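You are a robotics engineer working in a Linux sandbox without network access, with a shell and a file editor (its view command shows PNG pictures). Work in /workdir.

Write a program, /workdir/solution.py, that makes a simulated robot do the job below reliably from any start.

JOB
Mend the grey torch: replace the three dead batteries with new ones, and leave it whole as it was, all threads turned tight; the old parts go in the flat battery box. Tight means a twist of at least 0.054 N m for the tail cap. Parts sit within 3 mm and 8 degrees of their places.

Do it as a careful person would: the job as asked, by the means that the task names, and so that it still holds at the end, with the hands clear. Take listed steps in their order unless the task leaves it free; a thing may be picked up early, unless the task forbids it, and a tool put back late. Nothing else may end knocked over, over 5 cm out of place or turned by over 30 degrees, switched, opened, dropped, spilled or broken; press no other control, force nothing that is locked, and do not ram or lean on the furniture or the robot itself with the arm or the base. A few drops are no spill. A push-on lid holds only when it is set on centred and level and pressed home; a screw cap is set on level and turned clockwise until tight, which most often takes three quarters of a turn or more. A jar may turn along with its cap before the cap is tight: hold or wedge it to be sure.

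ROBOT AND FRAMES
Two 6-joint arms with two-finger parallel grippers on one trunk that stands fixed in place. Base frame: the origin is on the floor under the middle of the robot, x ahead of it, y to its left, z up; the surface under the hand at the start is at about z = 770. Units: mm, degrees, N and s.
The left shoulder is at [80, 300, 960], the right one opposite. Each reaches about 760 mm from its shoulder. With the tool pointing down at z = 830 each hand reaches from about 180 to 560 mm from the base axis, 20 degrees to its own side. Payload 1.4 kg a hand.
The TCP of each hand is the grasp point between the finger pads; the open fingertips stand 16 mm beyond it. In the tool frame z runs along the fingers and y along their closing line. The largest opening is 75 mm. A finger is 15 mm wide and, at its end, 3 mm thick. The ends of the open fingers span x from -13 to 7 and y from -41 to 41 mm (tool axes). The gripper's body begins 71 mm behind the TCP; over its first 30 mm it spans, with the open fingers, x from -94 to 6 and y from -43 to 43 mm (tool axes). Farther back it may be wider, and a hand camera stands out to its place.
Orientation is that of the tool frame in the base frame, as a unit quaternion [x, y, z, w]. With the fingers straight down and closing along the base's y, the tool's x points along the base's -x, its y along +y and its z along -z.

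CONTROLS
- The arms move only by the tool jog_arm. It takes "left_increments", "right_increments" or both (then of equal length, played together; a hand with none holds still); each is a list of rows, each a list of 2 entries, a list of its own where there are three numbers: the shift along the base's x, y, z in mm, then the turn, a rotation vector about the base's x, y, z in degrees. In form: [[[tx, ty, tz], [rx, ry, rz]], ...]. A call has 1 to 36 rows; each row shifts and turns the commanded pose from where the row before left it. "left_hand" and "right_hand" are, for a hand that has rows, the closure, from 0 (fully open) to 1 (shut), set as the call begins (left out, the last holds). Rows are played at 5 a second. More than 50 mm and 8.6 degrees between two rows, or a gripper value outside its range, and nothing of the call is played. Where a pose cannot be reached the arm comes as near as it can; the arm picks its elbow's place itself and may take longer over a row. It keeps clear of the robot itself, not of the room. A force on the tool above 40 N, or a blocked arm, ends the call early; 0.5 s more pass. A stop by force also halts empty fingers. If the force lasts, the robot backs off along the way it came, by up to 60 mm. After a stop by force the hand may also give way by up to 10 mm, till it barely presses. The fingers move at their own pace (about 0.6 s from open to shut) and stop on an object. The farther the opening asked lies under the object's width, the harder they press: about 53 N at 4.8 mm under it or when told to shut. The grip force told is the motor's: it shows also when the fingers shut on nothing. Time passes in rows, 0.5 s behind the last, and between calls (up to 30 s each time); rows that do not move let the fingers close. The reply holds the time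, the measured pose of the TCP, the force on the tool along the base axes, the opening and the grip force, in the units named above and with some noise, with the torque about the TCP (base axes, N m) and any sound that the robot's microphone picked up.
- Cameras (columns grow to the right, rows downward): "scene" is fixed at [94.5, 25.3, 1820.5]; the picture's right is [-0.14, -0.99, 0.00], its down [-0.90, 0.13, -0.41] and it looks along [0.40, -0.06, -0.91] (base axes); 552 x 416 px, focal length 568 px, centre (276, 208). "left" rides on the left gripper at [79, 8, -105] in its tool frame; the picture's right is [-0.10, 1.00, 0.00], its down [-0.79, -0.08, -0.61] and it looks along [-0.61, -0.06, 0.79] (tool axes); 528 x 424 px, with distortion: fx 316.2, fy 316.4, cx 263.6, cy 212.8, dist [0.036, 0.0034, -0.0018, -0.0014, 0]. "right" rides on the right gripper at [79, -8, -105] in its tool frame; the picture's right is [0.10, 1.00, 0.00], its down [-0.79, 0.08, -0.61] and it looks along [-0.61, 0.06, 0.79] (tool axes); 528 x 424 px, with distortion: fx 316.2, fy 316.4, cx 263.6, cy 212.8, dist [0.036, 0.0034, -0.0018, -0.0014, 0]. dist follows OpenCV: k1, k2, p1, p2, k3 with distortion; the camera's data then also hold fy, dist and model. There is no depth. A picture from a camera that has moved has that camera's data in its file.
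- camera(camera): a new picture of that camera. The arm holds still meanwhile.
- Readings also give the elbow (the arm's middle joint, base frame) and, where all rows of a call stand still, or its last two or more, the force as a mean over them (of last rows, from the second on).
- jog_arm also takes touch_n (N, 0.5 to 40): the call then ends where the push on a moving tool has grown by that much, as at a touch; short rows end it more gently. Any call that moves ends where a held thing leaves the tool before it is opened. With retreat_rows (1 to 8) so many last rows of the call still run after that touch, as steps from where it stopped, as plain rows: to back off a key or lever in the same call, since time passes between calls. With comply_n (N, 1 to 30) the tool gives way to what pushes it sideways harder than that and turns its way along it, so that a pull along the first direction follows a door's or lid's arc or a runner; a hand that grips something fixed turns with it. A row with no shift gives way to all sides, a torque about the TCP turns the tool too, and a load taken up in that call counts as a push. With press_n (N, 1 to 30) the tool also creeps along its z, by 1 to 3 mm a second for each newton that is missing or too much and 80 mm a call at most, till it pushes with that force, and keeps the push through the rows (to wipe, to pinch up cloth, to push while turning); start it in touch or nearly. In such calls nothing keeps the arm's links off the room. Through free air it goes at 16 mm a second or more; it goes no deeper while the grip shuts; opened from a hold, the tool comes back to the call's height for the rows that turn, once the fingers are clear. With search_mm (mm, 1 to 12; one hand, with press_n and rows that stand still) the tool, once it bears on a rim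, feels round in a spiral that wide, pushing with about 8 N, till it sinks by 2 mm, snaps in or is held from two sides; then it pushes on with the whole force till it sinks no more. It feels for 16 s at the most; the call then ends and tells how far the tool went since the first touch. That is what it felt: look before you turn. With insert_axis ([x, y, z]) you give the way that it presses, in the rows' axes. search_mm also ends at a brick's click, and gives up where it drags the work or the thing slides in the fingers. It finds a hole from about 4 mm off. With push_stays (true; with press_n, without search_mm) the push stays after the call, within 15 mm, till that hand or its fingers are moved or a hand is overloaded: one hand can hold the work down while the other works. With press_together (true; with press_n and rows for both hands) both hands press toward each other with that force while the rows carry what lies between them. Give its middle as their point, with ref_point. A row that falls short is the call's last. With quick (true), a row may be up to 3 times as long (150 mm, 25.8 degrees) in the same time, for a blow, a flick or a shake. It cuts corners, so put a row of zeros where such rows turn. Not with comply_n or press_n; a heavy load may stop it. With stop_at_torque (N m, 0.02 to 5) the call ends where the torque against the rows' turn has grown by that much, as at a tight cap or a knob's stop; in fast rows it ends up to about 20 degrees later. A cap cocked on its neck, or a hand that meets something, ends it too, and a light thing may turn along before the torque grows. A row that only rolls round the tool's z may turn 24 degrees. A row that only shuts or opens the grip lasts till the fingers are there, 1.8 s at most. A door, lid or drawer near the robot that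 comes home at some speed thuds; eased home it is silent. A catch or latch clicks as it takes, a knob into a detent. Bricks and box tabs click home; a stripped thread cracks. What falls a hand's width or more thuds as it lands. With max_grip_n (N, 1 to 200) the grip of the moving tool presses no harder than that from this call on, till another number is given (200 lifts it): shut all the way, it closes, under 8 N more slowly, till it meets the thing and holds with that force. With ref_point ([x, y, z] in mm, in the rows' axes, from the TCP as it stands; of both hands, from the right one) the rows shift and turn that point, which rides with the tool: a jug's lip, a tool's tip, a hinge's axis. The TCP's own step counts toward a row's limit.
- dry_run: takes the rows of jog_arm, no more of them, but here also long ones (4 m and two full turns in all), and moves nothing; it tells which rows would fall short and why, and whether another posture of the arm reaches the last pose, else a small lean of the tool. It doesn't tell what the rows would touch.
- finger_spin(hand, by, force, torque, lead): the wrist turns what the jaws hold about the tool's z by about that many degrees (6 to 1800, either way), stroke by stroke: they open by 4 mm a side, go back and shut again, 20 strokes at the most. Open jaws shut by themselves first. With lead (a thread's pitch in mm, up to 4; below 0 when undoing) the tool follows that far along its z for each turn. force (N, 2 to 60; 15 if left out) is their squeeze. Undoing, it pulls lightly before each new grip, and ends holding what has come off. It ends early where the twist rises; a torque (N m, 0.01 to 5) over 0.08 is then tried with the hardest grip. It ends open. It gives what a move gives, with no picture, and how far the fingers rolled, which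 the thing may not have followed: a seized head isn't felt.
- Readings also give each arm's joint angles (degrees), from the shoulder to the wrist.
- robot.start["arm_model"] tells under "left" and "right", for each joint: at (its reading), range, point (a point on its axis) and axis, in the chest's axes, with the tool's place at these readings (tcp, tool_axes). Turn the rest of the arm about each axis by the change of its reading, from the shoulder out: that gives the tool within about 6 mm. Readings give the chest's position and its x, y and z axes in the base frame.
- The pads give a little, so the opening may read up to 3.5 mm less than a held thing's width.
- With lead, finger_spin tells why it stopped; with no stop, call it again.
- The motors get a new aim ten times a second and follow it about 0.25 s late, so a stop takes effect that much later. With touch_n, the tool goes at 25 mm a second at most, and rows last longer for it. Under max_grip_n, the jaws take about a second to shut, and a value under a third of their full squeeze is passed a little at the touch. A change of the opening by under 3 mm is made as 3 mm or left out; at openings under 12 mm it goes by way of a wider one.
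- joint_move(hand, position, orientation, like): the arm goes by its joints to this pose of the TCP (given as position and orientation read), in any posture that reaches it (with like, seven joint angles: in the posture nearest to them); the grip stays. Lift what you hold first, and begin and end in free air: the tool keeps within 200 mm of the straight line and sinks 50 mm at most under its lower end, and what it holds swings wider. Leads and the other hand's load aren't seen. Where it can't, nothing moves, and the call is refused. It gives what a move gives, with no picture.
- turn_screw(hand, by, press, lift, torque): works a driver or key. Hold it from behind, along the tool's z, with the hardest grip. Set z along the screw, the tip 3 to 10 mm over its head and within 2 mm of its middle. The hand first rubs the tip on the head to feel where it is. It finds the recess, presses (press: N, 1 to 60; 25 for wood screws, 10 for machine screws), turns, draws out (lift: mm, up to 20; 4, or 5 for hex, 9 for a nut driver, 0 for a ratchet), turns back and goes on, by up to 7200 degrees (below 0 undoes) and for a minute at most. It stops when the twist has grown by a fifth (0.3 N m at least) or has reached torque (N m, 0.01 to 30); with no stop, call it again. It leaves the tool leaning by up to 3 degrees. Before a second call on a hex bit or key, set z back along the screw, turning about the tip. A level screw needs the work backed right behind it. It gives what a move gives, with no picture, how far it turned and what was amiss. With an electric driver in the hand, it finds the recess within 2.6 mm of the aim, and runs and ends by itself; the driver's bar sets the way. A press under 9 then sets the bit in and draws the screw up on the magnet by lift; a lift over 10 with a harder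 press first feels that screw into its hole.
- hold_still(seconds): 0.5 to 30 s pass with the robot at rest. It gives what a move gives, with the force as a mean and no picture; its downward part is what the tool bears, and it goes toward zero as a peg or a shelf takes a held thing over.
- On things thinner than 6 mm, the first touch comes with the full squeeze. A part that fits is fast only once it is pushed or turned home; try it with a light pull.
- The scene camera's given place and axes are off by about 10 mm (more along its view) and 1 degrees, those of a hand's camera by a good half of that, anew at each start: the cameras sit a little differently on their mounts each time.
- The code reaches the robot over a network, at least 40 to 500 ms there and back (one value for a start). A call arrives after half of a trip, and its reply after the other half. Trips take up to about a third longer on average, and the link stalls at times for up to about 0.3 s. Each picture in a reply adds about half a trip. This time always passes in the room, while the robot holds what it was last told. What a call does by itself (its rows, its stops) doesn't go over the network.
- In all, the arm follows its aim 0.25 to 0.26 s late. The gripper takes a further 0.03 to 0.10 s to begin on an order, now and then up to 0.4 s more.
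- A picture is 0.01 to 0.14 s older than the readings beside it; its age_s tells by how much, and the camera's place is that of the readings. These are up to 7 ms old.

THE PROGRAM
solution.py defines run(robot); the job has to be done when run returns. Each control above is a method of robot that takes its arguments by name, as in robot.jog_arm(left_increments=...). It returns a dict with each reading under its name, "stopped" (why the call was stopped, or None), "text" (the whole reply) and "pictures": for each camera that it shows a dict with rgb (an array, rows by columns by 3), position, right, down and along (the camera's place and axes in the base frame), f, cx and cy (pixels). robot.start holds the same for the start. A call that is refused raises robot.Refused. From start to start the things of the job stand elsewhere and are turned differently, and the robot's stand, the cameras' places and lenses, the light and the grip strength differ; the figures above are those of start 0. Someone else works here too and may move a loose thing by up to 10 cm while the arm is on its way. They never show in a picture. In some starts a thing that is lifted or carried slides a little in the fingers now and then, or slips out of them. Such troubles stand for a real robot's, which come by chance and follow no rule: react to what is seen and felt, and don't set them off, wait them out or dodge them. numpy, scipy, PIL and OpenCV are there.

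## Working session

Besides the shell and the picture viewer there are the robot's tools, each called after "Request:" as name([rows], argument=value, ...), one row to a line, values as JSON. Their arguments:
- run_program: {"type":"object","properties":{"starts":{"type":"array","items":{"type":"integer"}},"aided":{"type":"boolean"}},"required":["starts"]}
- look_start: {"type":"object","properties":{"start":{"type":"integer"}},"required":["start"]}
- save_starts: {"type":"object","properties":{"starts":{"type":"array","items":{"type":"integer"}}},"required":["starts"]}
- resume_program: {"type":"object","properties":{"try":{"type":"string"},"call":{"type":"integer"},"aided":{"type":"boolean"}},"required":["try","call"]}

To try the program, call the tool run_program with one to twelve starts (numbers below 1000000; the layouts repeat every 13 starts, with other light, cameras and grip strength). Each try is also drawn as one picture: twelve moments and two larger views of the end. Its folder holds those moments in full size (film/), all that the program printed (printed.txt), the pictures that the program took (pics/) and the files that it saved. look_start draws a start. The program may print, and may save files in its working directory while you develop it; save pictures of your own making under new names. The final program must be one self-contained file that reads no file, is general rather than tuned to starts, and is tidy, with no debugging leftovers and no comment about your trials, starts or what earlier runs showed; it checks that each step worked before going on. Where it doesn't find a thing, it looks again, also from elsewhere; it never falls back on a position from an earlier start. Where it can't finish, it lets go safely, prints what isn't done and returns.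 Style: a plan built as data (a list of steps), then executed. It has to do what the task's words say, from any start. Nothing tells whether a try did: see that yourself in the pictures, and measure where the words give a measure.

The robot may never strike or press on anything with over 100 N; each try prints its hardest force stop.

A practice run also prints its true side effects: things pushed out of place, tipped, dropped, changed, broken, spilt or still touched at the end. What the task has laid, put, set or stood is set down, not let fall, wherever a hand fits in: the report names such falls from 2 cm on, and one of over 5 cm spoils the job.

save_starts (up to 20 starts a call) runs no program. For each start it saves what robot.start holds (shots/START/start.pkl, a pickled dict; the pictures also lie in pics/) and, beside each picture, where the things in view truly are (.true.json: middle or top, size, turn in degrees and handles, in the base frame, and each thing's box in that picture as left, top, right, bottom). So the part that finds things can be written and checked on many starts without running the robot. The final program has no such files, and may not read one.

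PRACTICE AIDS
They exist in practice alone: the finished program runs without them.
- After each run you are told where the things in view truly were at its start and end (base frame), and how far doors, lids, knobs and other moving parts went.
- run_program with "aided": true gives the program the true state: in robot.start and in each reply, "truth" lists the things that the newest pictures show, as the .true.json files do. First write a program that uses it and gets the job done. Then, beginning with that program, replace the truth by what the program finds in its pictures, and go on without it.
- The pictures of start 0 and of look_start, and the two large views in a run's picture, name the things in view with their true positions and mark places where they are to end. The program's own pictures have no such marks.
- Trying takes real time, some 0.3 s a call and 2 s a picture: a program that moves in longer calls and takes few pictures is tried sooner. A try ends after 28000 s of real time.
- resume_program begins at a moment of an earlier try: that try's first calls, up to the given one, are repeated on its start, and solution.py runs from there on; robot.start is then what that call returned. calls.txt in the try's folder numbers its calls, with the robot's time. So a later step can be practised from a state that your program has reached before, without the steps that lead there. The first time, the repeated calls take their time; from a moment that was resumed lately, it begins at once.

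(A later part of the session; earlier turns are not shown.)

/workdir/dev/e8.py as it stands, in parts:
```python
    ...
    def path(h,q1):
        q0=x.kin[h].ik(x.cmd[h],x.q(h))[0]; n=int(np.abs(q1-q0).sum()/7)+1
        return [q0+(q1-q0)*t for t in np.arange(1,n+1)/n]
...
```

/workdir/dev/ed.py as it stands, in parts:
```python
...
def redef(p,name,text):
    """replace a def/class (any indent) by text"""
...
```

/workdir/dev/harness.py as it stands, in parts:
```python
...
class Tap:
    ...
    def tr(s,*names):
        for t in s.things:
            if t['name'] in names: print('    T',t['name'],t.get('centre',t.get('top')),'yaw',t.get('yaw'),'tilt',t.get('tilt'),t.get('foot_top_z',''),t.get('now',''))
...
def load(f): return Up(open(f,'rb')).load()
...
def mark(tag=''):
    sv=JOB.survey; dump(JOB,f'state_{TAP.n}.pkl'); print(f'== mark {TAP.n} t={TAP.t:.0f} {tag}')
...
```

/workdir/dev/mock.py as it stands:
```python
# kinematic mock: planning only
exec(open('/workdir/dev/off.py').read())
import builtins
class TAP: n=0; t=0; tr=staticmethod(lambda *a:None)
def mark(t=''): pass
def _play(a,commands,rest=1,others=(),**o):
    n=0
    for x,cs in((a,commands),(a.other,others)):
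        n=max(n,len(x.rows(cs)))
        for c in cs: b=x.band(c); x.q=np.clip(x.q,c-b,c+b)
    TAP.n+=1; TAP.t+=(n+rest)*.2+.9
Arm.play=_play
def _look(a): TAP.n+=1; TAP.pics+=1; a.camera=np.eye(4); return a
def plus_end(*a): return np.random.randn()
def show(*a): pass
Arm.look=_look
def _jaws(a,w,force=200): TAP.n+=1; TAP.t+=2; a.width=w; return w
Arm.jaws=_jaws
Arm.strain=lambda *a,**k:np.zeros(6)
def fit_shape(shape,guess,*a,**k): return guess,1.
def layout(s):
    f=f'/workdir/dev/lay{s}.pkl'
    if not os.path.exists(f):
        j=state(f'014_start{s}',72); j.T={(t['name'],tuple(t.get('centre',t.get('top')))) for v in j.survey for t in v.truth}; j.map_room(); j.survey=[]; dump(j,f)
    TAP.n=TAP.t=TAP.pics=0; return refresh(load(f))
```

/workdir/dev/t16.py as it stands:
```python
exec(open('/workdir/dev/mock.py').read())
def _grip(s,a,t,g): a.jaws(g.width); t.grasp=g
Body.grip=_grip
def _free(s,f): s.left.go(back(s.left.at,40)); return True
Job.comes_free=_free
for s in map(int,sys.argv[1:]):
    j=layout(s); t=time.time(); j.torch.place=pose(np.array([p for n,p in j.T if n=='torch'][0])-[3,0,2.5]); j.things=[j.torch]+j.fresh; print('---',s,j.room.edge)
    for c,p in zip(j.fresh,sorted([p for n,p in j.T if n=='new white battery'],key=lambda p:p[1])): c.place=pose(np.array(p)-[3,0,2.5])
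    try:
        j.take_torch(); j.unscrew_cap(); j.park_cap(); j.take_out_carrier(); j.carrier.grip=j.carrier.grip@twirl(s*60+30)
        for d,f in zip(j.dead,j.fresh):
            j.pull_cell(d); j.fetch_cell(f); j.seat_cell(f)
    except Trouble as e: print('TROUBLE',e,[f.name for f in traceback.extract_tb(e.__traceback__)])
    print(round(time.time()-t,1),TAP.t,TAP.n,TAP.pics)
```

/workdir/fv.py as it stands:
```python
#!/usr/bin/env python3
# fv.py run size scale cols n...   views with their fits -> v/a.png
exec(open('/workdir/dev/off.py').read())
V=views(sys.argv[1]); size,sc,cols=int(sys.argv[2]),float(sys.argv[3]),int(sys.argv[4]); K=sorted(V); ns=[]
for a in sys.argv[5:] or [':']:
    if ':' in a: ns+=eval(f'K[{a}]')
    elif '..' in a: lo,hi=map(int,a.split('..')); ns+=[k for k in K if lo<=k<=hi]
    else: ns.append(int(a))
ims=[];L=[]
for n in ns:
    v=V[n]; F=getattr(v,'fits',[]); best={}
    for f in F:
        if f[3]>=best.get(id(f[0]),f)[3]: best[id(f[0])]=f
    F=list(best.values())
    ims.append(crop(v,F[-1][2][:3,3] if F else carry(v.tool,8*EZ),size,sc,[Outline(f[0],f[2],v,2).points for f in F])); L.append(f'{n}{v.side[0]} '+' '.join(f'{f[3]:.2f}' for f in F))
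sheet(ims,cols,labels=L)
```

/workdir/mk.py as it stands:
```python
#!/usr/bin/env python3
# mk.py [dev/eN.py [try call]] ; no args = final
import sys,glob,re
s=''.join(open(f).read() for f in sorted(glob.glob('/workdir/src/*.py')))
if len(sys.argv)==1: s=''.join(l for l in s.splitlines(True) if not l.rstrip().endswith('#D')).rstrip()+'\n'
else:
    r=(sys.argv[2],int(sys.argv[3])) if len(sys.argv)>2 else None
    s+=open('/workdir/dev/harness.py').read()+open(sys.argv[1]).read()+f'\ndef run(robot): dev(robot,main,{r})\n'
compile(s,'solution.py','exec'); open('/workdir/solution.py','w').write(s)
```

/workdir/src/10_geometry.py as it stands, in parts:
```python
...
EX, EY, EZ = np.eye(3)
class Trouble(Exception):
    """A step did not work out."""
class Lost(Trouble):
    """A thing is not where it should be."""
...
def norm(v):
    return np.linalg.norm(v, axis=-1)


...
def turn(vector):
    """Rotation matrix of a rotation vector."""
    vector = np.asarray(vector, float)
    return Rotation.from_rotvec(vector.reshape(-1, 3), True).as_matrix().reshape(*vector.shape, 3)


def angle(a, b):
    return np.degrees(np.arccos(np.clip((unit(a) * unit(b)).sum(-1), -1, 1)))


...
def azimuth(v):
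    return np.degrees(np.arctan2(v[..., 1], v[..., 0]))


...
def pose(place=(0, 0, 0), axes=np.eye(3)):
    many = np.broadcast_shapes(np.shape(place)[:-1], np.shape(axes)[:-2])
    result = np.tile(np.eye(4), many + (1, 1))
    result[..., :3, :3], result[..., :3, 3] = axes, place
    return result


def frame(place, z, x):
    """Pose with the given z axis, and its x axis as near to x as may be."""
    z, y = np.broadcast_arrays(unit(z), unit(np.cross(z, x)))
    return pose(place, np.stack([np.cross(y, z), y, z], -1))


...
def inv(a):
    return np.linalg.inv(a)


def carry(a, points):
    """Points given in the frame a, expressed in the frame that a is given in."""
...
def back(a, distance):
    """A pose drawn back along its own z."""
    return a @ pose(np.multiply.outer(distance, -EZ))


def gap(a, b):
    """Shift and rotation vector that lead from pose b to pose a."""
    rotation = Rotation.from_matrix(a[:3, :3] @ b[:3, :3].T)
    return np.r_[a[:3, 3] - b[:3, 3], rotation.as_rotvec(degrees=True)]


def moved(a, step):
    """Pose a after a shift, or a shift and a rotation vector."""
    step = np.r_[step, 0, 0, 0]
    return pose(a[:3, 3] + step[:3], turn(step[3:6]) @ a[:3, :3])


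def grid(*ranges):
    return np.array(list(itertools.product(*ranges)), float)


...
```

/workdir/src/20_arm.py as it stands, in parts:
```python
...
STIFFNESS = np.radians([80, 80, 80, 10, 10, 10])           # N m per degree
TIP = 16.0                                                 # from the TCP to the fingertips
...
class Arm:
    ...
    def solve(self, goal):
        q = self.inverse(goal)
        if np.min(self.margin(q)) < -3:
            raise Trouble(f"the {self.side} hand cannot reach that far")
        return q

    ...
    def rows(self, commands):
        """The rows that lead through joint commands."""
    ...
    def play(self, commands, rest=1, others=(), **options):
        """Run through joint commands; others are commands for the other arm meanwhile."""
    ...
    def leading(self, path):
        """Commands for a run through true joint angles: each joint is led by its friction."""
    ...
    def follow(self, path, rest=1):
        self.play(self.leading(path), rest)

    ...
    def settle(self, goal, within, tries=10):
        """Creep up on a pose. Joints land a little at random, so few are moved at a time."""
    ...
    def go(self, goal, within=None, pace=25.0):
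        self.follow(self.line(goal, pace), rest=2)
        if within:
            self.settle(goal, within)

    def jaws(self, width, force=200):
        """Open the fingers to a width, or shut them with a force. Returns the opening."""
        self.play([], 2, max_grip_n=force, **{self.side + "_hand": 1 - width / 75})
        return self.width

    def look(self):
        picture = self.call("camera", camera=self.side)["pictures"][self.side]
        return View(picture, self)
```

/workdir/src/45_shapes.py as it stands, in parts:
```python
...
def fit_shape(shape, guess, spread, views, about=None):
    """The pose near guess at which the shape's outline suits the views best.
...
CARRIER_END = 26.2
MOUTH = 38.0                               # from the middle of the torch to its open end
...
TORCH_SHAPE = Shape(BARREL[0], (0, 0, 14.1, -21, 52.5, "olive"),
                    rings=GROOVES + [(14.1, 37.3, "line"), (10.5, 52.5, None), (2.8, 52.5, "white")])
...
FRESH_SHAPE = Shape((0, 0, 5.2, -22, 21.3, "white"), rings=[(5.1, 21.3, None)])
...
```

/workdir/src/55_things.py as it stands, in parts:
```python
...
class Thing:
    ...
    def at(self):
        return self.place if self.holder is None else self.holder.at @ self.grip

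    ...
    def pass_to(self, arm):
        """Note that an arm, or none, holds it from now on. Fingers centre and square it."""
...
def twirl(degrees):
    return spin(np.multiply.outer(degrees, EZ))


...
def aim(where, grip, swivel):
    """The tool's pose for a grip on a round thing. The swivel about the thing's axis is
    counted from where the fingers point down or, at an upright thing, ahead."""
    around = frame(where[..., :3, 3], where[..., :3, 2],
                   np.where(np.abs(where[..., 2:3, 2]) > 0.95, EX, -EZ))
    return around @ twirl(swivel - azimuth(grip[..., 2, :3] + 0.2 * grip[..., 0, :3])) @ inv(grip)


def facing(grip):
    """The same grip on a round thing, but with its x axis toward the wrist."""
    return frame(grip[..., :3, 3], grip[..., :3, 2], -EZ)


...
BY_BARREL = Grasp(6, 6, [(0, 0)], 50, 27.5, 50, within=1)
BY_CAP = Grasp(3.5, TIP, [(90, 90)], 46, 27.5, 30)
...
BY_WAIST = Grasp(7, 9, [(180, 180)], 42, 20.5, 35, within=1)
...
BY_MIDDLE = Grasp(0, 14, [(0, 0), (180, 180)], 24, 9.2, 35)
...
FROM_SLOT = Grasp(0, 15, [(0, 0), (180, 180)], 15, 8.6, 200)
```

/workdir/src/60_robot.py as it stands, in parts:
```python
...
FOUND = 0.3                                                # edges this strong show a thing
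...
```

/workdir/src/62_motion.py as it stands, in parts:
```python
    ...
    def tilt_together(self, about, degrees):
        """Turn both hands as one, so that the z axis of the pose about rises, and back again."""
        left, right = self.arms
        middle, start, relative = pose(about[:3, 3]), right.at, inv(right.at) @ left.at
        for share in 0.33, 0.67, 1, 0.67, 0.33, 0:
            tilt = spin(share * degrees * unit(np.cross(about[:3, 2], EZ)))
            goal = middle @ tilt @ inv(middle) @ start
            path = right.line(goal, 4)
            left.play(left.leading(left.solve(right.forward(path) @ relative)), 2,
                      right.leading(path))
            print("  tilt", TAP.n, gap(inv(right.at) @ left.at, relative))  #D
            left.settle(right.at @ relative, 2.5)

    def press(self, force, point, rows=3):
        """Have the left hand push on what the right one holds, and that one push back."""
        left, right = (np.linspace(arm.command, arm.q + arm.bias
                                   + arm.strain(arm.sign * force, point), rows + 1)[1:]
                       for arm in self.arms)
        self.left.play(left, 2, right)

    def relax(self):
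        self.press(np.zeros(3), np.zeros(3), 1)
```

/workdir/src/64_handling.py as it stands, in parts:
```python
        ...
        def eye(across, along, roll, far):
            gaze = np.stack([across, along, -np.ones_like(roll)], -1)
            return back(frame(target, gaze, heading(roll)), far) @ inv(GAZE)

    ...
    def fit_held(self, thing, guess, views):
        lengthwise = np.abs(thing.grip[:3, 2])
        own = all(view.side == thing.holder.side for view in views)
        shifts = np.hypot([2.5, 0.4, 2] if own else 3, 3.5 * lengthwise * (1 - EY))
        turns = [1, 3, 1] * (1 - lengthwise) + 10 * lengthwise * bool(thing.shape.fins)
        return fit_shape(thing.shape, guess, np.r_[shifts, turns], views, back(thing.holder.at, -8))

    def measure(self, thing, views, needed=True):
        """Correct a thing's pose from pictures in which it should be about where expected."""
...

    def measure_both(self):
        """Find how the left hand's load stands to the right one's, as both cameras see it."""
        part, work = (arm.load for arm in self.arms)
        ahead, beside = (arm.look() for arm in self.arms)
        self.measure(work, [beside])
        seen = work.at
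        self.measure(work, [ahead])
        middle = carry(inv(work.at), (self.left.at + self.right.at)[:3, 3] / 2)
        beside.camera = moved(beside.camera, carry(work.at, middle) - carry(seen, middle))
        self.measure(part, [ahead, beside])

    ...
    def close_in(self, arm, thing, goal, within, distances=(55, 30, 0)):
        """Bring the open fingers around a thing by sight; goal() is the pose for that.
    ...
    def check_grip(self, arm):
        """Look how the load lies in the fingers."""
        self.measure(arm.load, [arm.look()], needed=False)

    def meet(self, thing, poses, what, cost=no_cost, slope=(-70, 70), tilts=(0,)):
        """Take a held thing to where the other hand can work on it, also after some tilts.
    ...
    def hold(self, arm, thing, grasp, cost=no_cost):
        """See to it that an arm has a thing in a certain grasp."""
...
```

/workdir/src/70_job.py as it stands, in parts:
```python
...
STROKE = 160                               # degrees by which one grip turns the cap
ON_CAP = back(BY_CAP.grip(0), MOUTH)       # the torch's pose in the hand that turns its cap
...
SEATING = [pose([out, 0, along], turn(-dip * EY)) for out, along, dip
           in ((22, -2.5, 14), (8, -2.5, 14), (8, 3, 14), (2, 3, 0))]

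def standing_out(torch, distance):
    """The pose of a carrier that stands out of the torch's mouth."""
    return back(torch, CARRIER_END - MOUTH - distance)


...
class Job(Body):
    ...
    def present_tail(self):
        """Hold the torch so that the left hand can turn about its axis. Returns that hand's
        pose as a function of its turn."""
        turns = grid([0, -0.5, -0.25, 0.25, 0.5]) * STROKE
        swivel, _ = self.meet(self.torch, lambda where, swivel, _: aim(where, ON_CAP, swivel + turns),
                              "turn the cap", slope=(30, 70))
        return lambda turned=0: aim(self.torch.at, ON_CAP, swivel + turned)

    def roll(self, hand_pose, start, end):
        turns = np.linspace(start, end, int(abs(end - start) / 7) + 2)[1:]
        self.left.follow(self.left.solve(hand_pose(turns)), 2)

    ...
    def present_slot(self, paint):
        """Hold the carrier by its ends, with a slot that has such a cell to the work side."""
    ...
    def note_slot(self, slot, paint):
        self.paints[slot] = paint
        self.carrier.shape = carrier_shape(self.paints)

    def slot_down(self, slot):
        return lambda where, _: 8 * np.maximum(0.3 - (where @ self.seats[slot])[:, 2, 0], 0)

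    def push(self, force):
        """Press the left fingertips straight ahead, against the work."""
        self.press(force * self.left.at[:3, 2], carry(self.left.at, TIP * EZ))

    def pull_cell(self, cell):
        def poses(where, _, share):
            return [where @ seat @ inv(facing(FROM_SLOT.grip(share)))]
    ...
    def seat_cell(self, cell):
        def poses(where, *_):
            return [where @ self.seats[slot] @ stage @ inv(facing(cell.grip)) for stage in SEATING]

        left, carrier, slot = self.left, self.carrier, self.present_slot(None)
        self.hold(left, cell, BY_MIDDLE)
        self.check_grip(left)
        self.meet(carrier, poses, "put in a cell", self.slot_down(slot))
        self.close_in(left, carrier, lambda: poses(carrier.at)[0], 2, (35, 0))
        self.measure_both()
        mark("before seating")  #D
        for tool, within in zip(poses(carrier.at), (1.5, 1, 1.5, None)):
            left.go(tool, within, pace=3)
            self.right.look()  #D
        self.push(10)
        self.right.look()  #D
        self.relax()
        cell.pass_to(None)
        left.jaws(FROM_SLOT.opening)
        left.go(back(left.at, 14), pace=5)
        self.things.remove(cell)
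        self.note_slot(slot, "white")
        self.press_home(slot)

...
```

View /workdir/v/a.png

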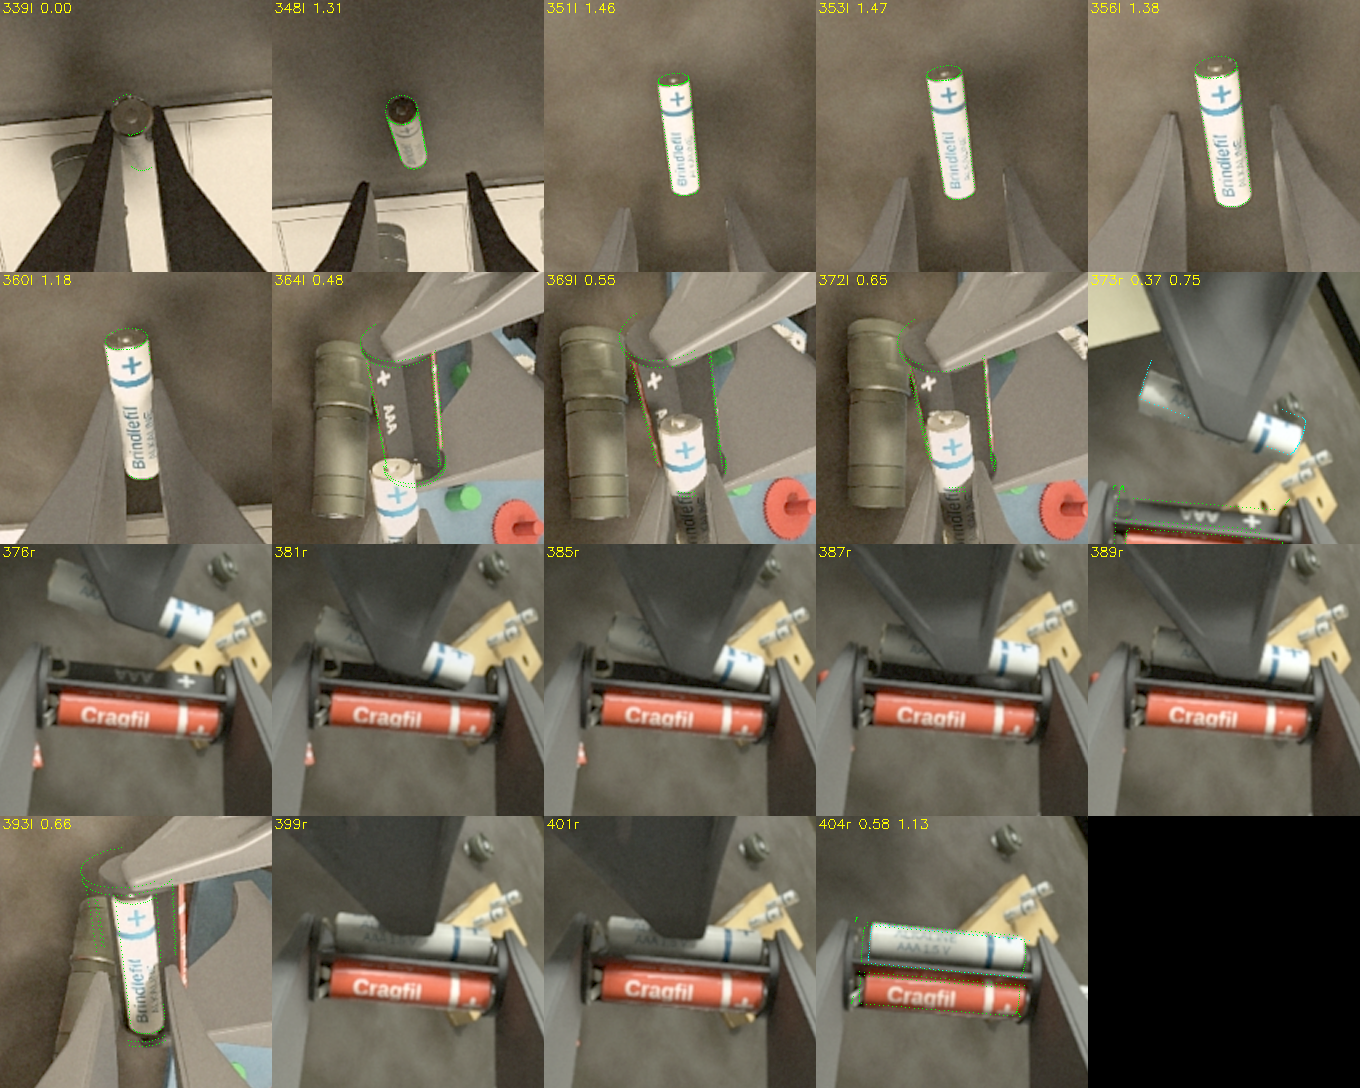

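```bash
cd /workdir; ./fv.py 033 160 3.2 3 372 373 393 404 387 389
```

```text
(no output)
```

View /workdir/v/a.png

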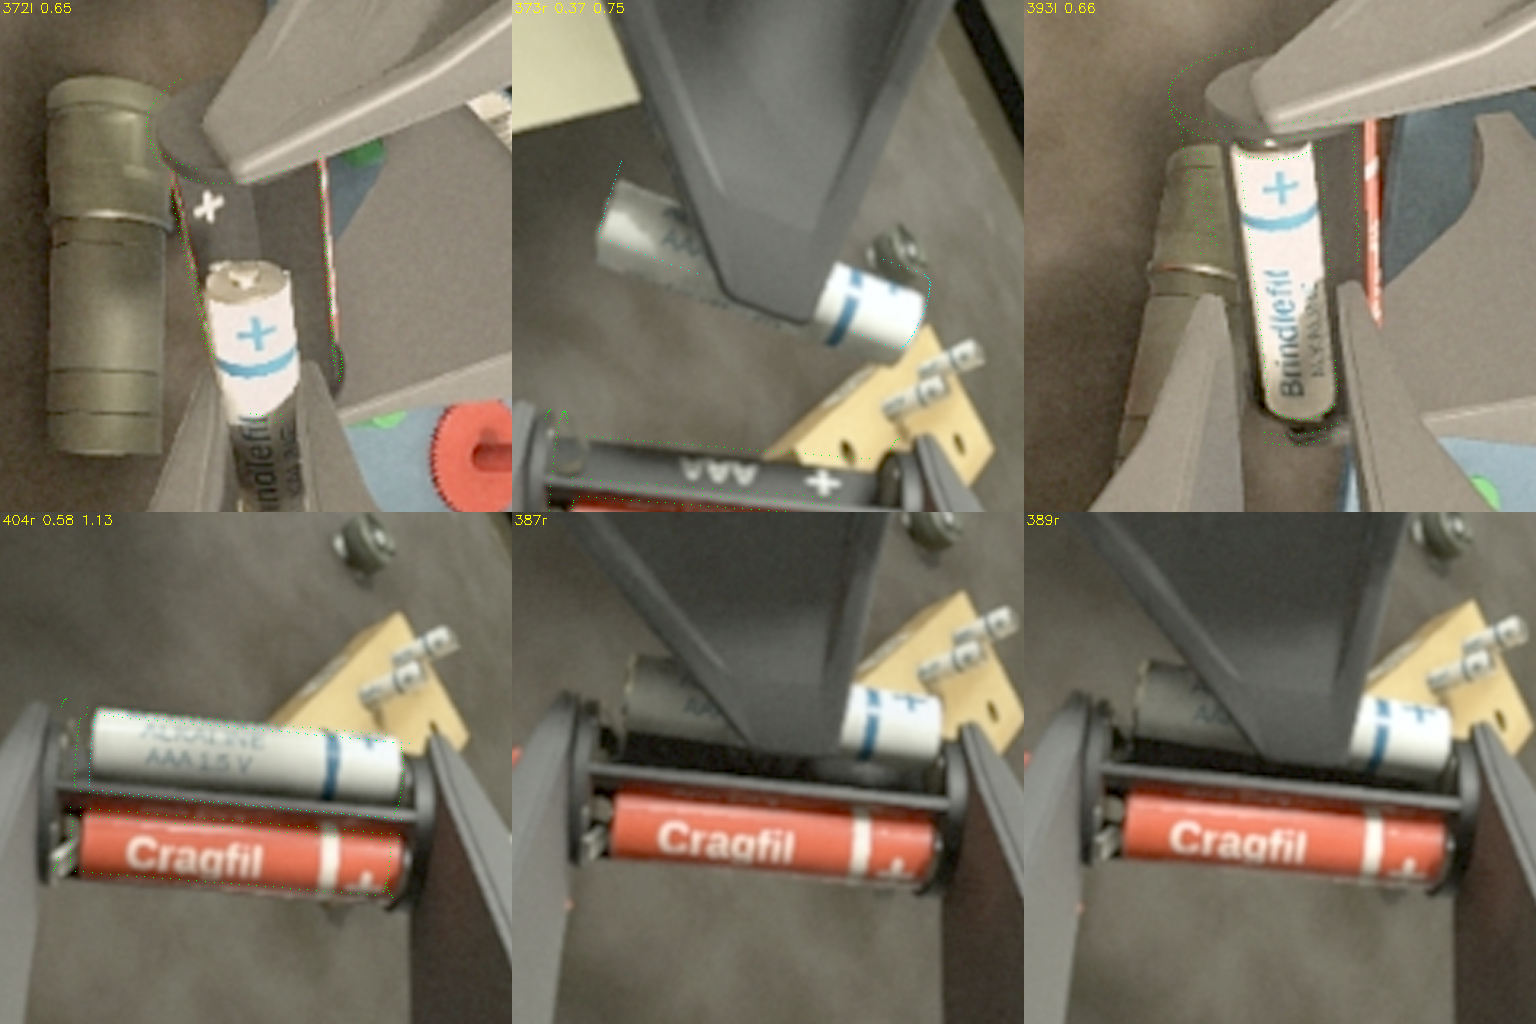

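```bash
cd /workdir
cat > dev/tmp.py <<'E'
import sys; sys.path.insert(0,'/workdir/dev'); from ed import *
redef('20','line','''
    def line(self, goals, pace=25.0):
        """True joint angles along the straight ways from pose to pose, pace mm apart."""
        tools = [self.at]
        for goal in goals:
            start, step = tools[-1], gap(goal, tools[-1])
            count = int(max(norm(step[:3]) / pace, norm(step[3:]) / min(7.5, pace))) + 1
            tools += [moved(start, step * share) for share in np.arange(1, count + 1) / count]
        return list(self.solve(np.array(tools[1:])))
''')
sub('20','self.follow(self.line(goal, pace), rest=2)','self.follow(self.line([goal], pace), rest=2)')
sub('62','right.line(goal, 4)','right.line([goal], 4)')
sub('64','[2.5, 0.4, 2] if own','[2.5, 1, 2] if own')
redef('64','measure_both','''
    def measure_both(self, point):
        """Find how the left hand's load stands to a point of the right one's, by both cameras."""
        part, work = (arm.load for arm in self.arms)
        ahead, beside = (arm.look() for arm in self.arms)
        grip = work.grip
        self.measure(work, [beside])
        seen, work.grip = carry(work.at, point), grip
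        self.measure(work, [ahead])
        beside.camera = moved(beside.camera, carry(work.at, point) - seen)
        self.measure(part, [ahead, beside], needed=False)
''')
redef('70','slot_down','''
    def slot_down(self, slot):
        """A cost for holding the carrier so that a loose cell would roll out of a slot."""
        def cost(where, _):
            up, aside, _ = (where @ self.seats[slot])[:, 2, :3].T
            return 10 * np.maximum(0.2 + 0.55 * np.abs(aside) - up, 0)

        return cost
''')
redef('70','seat_cell','''
    def stands_proud(self, slot, expected):
        """By how much each end of a new cell stands out of its seat; infinite if it is not seen."""
        view = self.right.look()
        grip = self.carrier.grip
        self.measure(self.carrier, [view])
        seat, self.carrier.grip = self.carrier.at @ self.seats[slot], grip
        where, strength = fit_shape(FRESH_SHAPE, seat @ pose([expected, 0, 1]),
                                    [3, 0.5, 1.5, 0.5, 6, 0], [view], seat)
        print("  proud", TAP.n, carry(inv(seat) @ where, [-20 * EZ, 20 * EZ]).ravel(), strength)  #D
        ends = carry(inv(seat) @ where, [-20 * EZ, 20 * EZ])[:, 0]
        return ends if strength > FOUND / 2 else np.full(2, np.inf)

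    def seat_cell(self, cell):
        def poses(where, *_):
            return [where @ self.seats[slot] @ stage @ inv(facing(cell.grip)) for stage in SEATING]

        left, carrier, slot = self.left, self.carrier, self.present_slot(None)
        self.hold(left, cell, BY_MIDDLE)
        self.check_grip(left)
        self.meet(carrier, poses, "put in a cell", self.slot_down(slot))
        self.close_in(left, carrier, lambda: poses(carrier.at)[0], 2, (35, 0))
        self.measure_both(self.seats[slot][:3, 3])
        stages = poses(carrier.at)
        for tool, within in zip(stages, (1.5, 1, 1.5, None)):
            left.go(tool, within, pace=3)
        self.push(8)
        self.relax()
        if self.stands_proud(slot, 5).max() > 8:
            left.go(stages[0], pace=5)
            raise Trouble("a new cell does not go into its slot")
        cell.pass_to(None)
        left.jaws(FROM_SLOT.opening)
        self.press_home(slot, cell)
        self.things.remove(cell)
        self.note_slot(slot, "white")
''')
redef('70','press_home','''
    def press_home(self, slot, cell):
        """Press a cell into its seat with shut fingers, again and again at its higher end."""
        left, along = self.left, -4
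        for force in 14, 20, 26:
            left.go(back(left.at, 14), pace=5)
            left.jaws(4)
            seat = self.carrier.at @ self.seats[slot]
            goal = frame(carry(seat, [TIP + 7, 0, along]), -seat[:3, 0], left.at[:3, 0])
            left.go(back(goal, 6), 1.2, pace=5)
            left.go(goal, 2, pace=3)
            for share in 0.5, 1:
                self.push(share * force)
            self.relax()
            left.go(back(left.at, 25), pace=8)
            proud = self.stands_proud(slot, 0)
            if proud.max() < 1.8:
                return
            along = 10 * np.sign(proud[1] - proud[0]) if np.isfinite(proud[0]) else 0
        raise Lost(cell)

    # -- putting the torch together

    def enter_mouth(self, front, swivel, depth):
        """The left hand's poses that bring its load depth deep into the torch, and those that
        lead there. front is the height on the load's axis of the face that goes in first."""
        def poses(where, swivel=swivel, _=None):
            grip = self.left.load.grip @ pose(front * EZ)
            mouth = aim(back(where, -MOUTH), grip, swivel) @ grip
            side = twirl(azimuth(grip[2, :3] + 0.2 * grip[0, :3]))
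            return [mouth @ side @ pose([-aside, 0, height], turn(dip * EY)) @ inv(grip @ side)
                    for aside, height, dip in ENTERING + [(0, -depth, 0)]]

        return poses

    def sunk(self, front):
        """How deep the front face of the left hand's load is in the torch."""
        print("  sunk", TAP.n, gap(inv(back(self.torch.at, -MOUTH)) @ self.left.load.at @ pose(front * EZ), np.eye(4))[:3], angle(self.torch.at[:3, 2], self.left.load.at[:3, 2]))  #D
        return MOUTH - carry(inv(self.torch.at) @ self.left.load.at, front * EZ)[2]

    def insert_carrier(self):
        left, torch, carrier = self.left, self.torch, self.carrier
        self.hold(left, carrier, BY_WAIST, off_slot)
        self.check_grip(left)
        self.hold(self.right, torch, BY_BARREL)
        swivel, _ = self.meet(torch, self.enter_mouth(-CARRIER_END, 0, 20), "put in the carrier",
                              slope=(35, 60))
        poses = self.enter_mouth(-CARRIER_END, swivel, 20)
        self.close_in(left, torch, lambda: poses(torch.at)[0], 2, (40, 0))
        self.measure_both(MOUTH * EZ)
        mark("before entering")  #D
        stages = poses(torch.at)
        left.go(stages[1], 0.8, pace=3)
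        self.sunk(-CARRIER_END), self.right.look(), left.look()  #D
        left.follow(left.line(stages[2:-1], 2), 2)
        self.sunk(-CARRIER_END), self.right.look(), left.look()  #D
        left.go(stages[-1], pace=3)
        self.right.look(), left.look()  #D
        if self.sunk(-CARRIER_END) < 11:
            left.go(stages[0], pace=5)
            raise Trouble("the carrier does not go into the torch")
        carrier.pass_to(None)
        self.things.remove(carrier)
        torch.spills = True
        left.jaws(BY_WAIST.opening)
        left.go(back(left.at, 45), pace=10)
        self.right.look(), left.look()  #D
''')
sub('70','''

def standing_out''','''# The way of a part into the torch's mouth, as offset, height and tilt: one edge dips in first
# and finds the wall, and then the part is set straight under a light push.
ENTERING = [(2.5, 16, 18), (2.5, 6, 18), (2.5, -3, 18), (-2, -6, 18), (-1, -10, 0)]


def standing_out''')
E
python dev/tmp.py; cat > dev/e19.py <<'E'
def main(j):
    P=lambda f,*a:(f,a)
    for f,a in (P(j.insert_carrier),):
        f(*a); TAP.tr('torch','battery carrier'); mark(f.__name__)
E
sed -i 's/^    except Trouble/        j.insert_carrier()\n    except Trouble/' dev/t16.py
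sed -i 's/^def _free/Job.sunk=lambda *a:20\ndef _free/' dev/t16.py
python dev/t16.py 3 2>&1 | grep "choose p[u]\|TROUBLE\|Error\|File" 
```

```text
  choose pull a cell [335.89  52.77 886.48  37.42   1.28  76.41 -44.89   0.74] 1.4
  choose put in a cell [321.21  90.16 895.86  44.81  18.    77.87 -42.57   0.36] 1.95
  choose pull a cell [ 370.72  121.06  892.09 -140.37  -32.26  -81.79   -8.36    0.33] 1.95
  choose put in a cell [ 318.04  113.38  906.77 -144.01   -3.08  -81.31  138.14    0.16] 2.23
  choose pull a cell [323.48  48.34 893.71  32.88   5.87  80.71  65.62   0.2 ] 2.11
  choose put in a cell [319.83  87.43 897.61  34.38  -4.53  84.2   24.12   0.51] 1.85
  choose put in the carrier [393.78  43.39 851.86 -53.83  47.97  36.19 -21.93   0.84] 1.89
```

```bash
cd /workdir && ./mk.py dev/e19.py 029_start3 236
```

```text
(no output)
```

Request:
resume_program(try="029_start3", call=236, aided=true)

```text
start 3: the program ran to its end; ended at 537 s after 32 calls; force stops 0; side effects: torch is still touched; picture: runs/034_start3/film.png
truly, at the start (base frame, mm): torch middle [316.0, 228.0, 822.0], turned -39.0 degrees; new white battery middle [387.0, 355.0, 798.0], turned 149.0 degrees; new white battery middle [386.0, 310.0, 798.0], turned 149.0 degrees; new white battery middle [386.0, 265.0, 798.0], turned 149.0 degrees; tail cap middle [316.0, 228.0, 867.0], turned -39.0 degrees; flat battery box top [556.0, -125.0, 773.0], turned -77.0 degrees; lower case middle [415.0, -305.0, 796.0], turned -90.0 degrees; battery stand middle [404.0, 310.0, 781.0], turned -91.0 degrees; grey torch button middle [316.0, 228.0, 875.0], slid to -0.0 (shut 0.0, open 2.0); assembly board middle [355.0, -305.0, 779.0], turned -90.0 degrees; upper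 case middle [305.0, -305.0, 792.0], turned -90.0 degrees; grey torch zoom head middle [316.0, 228.0, 786.0], slid to 0.0 (shut 0.0, open 14.0); dynamo middle [415.0, -170.0, 791.0], turned -90.0 degrees; lamp board middle [415.0, -440.0, 794.0], turned -90.0 degrees; test battery box middle [542.0, -280.0, 791.0], turned -95.0 degrees; untested alkaline battery middle [542.0, -306.0, 779.0], turned 17.0 degrees
truly, at the end (base frame, mm): battery carrier middle [406.0, 87.0, 863.0], turned 15.0 degrees; torch middle [399.0, 95.0, 851.0], turned -81.0 degrees; new white battery middle [387.0, 355.0, 798.0], turned 149.0 degrees; new white battery middle [386.0, 310.0, 798.0], turned 149.0 degrees; new white battery middle [386.0, 265.0, 798.0], turned 149.0 degrees; tail cap middle [338.0, 419.0, 779.0], turned -171.0 degrees; dead battery middle [404.0, 90.0, 868.0], turned -47.0 degrees; flat battery box top [556.0, -125.0, 773.0], turned -77.0 degrees; grey torch carrier third contact spring middle [413.0, 71.0, 878.0], slid to 1.2 (shut 0.0, open 3.0); grey torch zoom head middle [384.0, 111.0, 822.0], slid to 0.1 (shut 0.0, open 14.0); storage cell middle [405.0, -53.0, 789.0], turned -90.0 degrees; torch leaflet middle [589.0, 196.0, 903.0], turned -92.0 degrees; battery stand middle [404.0, 310.0, 781.0], turned -91.0 degrees; flat alkaline battery middle [556.0, -125.0, 800.0], turned -127.0 degrees; flat alkaline battery middle [556.0, -125.0, 789.0], turned 76.0 degrees; flat battery box middle [556.0, -125.0, 791.0], turned -77.0 degrees
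truly, parts that move: grey torch button slides from 0 (shut) to 2 (open) mm: -0 at the start, -0 to -0 on the way, -0 at the end; grey torch zoom head slides from 0 (shut) to 14 (open) mm: 0 at the start, 0 to 0.1 on the way, 0.1 at the end; grey torch carrier second contact spring slides from 0 (shut) to 3 (open) mm: 1.2 at the start, 1.2 to 1.2 on the way, 1.2 at the end; grey torch carrier third contact spring slides from 0 (shut) to 3 (open) mm: 1.2 at the start, 1.2 to 1.2 on the way, 1.2 at the end
```

```bash
cd /workdir && ./lg | grep -v '^ *[~^]*$'; ./fv.py 034 200 1.6 4
```

```text
 measure 237 carrier [-12.52 -3.72 -0.83 -5.9 -0.82 -3.91] 0.53
 choose put in the carrier [398.75 91.43 850. -45.01 51.96 30.8 -24.01 0.88] 1.63
 choose make way [316.76 267.22 850. -6.09] 2.07
 measure 244 torch [ 0. 1.55 -0.22 1.24 2.06 0.52] 0.68
 measure 247 torch [-0.36 -0.03 0.36 0.36 -0.14 -0.23] 0.61
 measure 250 torch [ 1.38 0.29 -1.91 -1.48 -2.84 -0.84] 0.58
 measure 250 torch [ 0.18 -0.05 0.41 0.17 -0.15 -0.16] 0.65
 measure 250 carrier [-0.05 0.27 0.05 2.28 -2.15 0.57] 0.52
== mark 250 t=514 before entering
 sunk 256 [-2.18 0.83 5.22] 18.426212584673852
 sunk 259 [ 1.22 -0.3 -13.67] 0.5133926642167025
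 sunk 264 [ 0.86 -0.76 -23.65] 0.5749596512550911
 T battery carrier [406.0, 87.0, 863.0] yaw 15.0 tilt 39 [831.0, 894.0] 
 T torch [399.0, 95.0, 851.0] yaw -81.0 tilt 38 [807.0, 894.0] 
== mark 268 t=536 insert_carrier
== mark 268 t=536 end
```

View /workdir/v/a.png

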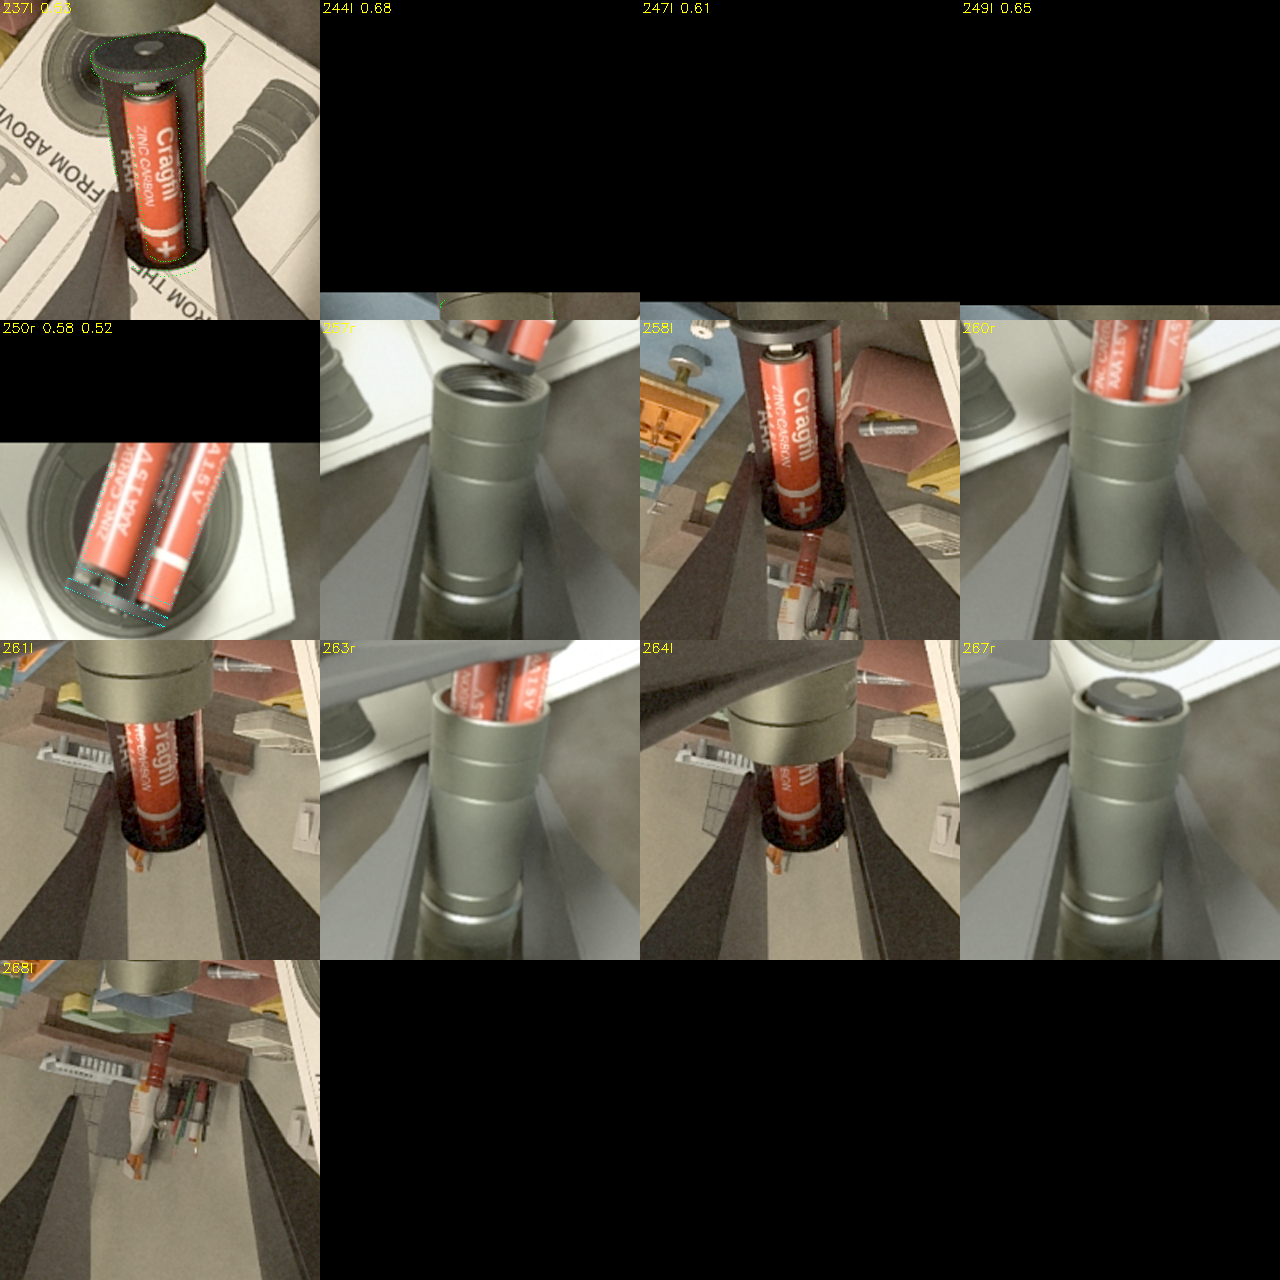

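```bash
cd /workdir
cat > dev/tmp.py <<'E'
import sys; sys.path.insert(0,'/workdir/dev'); from ed import *
redef('20','strain','''
    def strain(self, q, force):
        """The lead of the joints' commands with which the tool exerts a force at a point.
        force holds the two as rows."""
        tool, jacobian = self.jacobian(q)
        moment = np.cross(force[1] - tool[:3, 3], force[0]) / 1000
        return jacobian.T @ np.r_[np.degrees(force[0]) / 1000, moment] / STIFFNESS
''')
sub('20','''    def strain(self, q, force):
        """The lead of the joints' commands with which the tool exerts a force at a point.
        force holds the two as rows."""
        tool, jacobian = self.jacobian(q)
        moment = np.cross(force[1] - tool[:3, 3], force[0]) / 1000
        return jacobian.T @ np.r_[np.degrees(force[0]) / 1000, moment] / STIFFNESS
''','''    def strain(self, q, force, point):
        """The lead of the joints' commands with which the tool exerts a force at a point."""
        tool, jacobian = self.jacobian(q)
        moment = np.cross(point - tool[:3, 3], force) / 1000
        return jacobian.T @ np.r_[np.degrees(force) / 1000, moment] / STIFFNESS
''')
sub('62','arm.strain(arm.sign * force, point)','arm.strain(arm.true_q, arm.sign * force, point)')
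sub('70','''        self.sunk(-CARRIER_END), self.right.look(), left.look()  #D
        left.follow(left.line(stages[2:-1], 2), 2)
        self.sunk(-CARRIER_END), self.right.look(), left.look()  #D
        left.go(stages[-1], pace=3)
        self.right.look(), left.look()  #D
''','''        left.follow(left.line(stages[2:], 2), 2)
        self.right.look()  #D
''','''        mark("before entering")  #D
''','')
E
python dev/tmp.py; cat > dev/e20.py <<'E'
def main(j):
    left,right,torch,cap=j.left,j.right,j.torch,j.cap
    j.hold(left,cap,BY_CAP); j.check_grip(left)
    turns = grid([0, -0.5, -0.25, 0.25, 0.5]) * STROKE
    swivel, _ = j.meet(torch, lambda where, swivel, _: aim(where, ON_CAP, swivel + turns), "turn the cap", slope=(40, 75))
    hand_pose=lambda turned=0: aim(torch.at, ON_CAP, swivel + turned)
    ENTERING[:]=[(1.5,16,9),(1.5,5,9),(1.5,-3,9),(-2,-5,9),(-0.5,-7,0)]
    poses=j.enter_mouth(-2.5,swivel+STROKE/2,7)
    j.close_in(left, torch, lambda: poses(torch.at)[0], 2, (30, 0))
    j.measure_both(MOUTH*EZ); mark('before cap')
    stages=poses(torch.at)
    def rep(tag):
        left.play([],4); z=left.at[:3,2]
        print(tag,'M',round(left.moment@z,3),'Mr',round(right.moment@z,3),'lag6',round((left.command-left.q)[5],2),'F',round(left.force@z,1),'w',left.width,'depth',round(-carry(inv(torch.at)@left.at,TIP*EZ)[2],1))
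    left.go(stages[1],0.8,pace=3); j.sunk(-2.5); right.look()
    left.follow(left.line(stages[2:],2),2); j.sunk(-2.5); right.look(); TAP.tr('torch','tail cap')
    j.push(4); j.sunk(-2.5); rep('pushed'); right.look()
    here=cap.at; T=here@twirl(-np.linspace(0,STROKE,33)[1:])@inv(cap.grip); path=left.solve(T)
    left.play([c+left.strain(q,-4*here[:3,2],here[:3,3]) for c,q in zip(left.leading(path),path)],2)
    j.sunk(-2.5); rep('first'); right.look(); TAP.tr('torch','tail cap')
    j.relax(); cap.pass_to(None); j.things.remove(cap); torch.shape=TORCH_SHAPE
    for k in range(6):
        left.jaws(BY_CAP.opening); j.roll(hand_pose,-STROKE/2,STROKE/2); rep('back')
        j.measure(torch,[left.look()]); TAP.tr('torch','tail cap'); left.settle(hand_pose(STROKE/2),1)
        left.jaws(0,8)
        for a,b in ((80,0),(0,-80)):
            left.follow(left.solve(hand_pose(np.linspace(a,b,21)[1:])),2); rep(f'stroke{k}')
    right.look()
E
./mk.py dev/e20.py 034_start3 268
```

```text
(no output)
```

Request:
resume_program(try="034_start3", call=268, aided=true)

```text
start 3: the program ran to its end; ended at 796 s after 113 calls; force stops 0; side effects: torch is still touched; picture: runs/035_start3/film.png
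truly, at the start (base frame, mm): torch middle [316.0, 228.0, 822.0], turned -39.0 degrees; new white battery middle [387.0, 355.0, 798.0], turned 149.0 degrees; new white battery middle [386.0, 310.0, 798.0], turned 149.0 degrees; new white battery middle [386.0, 265.0, 798.0], turned 149.0 degrees; tail cap middle [316.0, 228.0, 867.0], turned -39.0 degrees; flat battery box top [556.0, -125.0, 773.0], turned -77.0 degrees; lower case middle [415.0, -305.0, 796.0], turned -90.0 degrees; battery stand middle [404.0, 310.0, 781.0], turned -91.0 degrees; grey torch button middle [316.0, 228.0, 875.0], slid to -0.0 (shut 0.0, open 2.0); assembly board middle [355.0, -305.0, 779.0], turned -90.0 degrees; upper case middle [305.0, -305.0, 792.0], turned -90.0 degrees; grey torch zoom head middle [316.0, 228.0, 786.0], slid to 0.0 (shut 0.0, open 14.0); dynamo middle [415.0, -170.0, 791.0], turned -90.0 degrees; lamp board middle [415.0, -440.0, 794.0], turned -90.0 degrees; test battery box middle [542.0, -280.0, 791.0], turned -95.0 degrees; untested alkaline battery middle [542.0, -306.0, 779.0], turned 17.0 degrees
truly, at the end (base frame, mm): battery carrier middle [400.0, 52.0, 856.0], turned 140.0 degrees; torch middle [405.0, 42.0, 847.0], turned 53.0 degrees; new white battery middle [387.0, 355.0, 798.0], turned 149.0 degrees; new white battery middle [386.0, 310.0, 798.0], turned 149.0 degrees; new white battery middle [386.0, 265.0, 798.0], turned 149.0 degrees; tail cap middle [456.0, 117.0, 779.0], turned 5.0 degrees; dead battery middle [396.0, 48.0, 861.0], turned 118.0 degrees; flat battery box top [556.0, -125.0, 773.0], turned -77.0 degrees; grey torch zoom head middle [417.0, 19.0, 822.0], slid to 0.3 (shut 0.0, open 14.0); grey torch button middle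 [456.0, 117.0, 787.0], slid to -0.0 (shut 0.0, open 2.0); storage cell middle [405.0, -53.0, 789.0], turned -90.0 degrees; storage cell middle [325.0, -53.0, 789.0], turned -90.0 degrees; small gear middle [415.0, -105.0, 788.0], turned -90.0 degrees; drive gear middle [310.0, -105.0, 792.0], turned -90.0 degrees; torch leaflet middle [589.0, 196.0, 903.0], turned -92.0 degrees; dynamo middle [415.0, -170.0, 791.0], turned -90.0 degrees
truly, parts that move: grey torch button slides from 0 (shut) to 2 (open) mm: -0 at the start, -0 to -0 on the way, -0 at the end; grey torch zoom head slides from 0 (shut) to 14 (open) mm: 0 at the start, 0 to 0.3 on the way, 0.3 at the end; grey torch carrier second contact spring slides from 0 (shut) to 3 (open) mm: 1.2 at the start, 1.2 to 1.2 on the way, 1.2 at the end; grey torch carrier third contact spring slides from 0 (shut) to 3 (open) mm: 1.1 at the start, 1.1 to 1.1 on the way, 1.1 at the end
```

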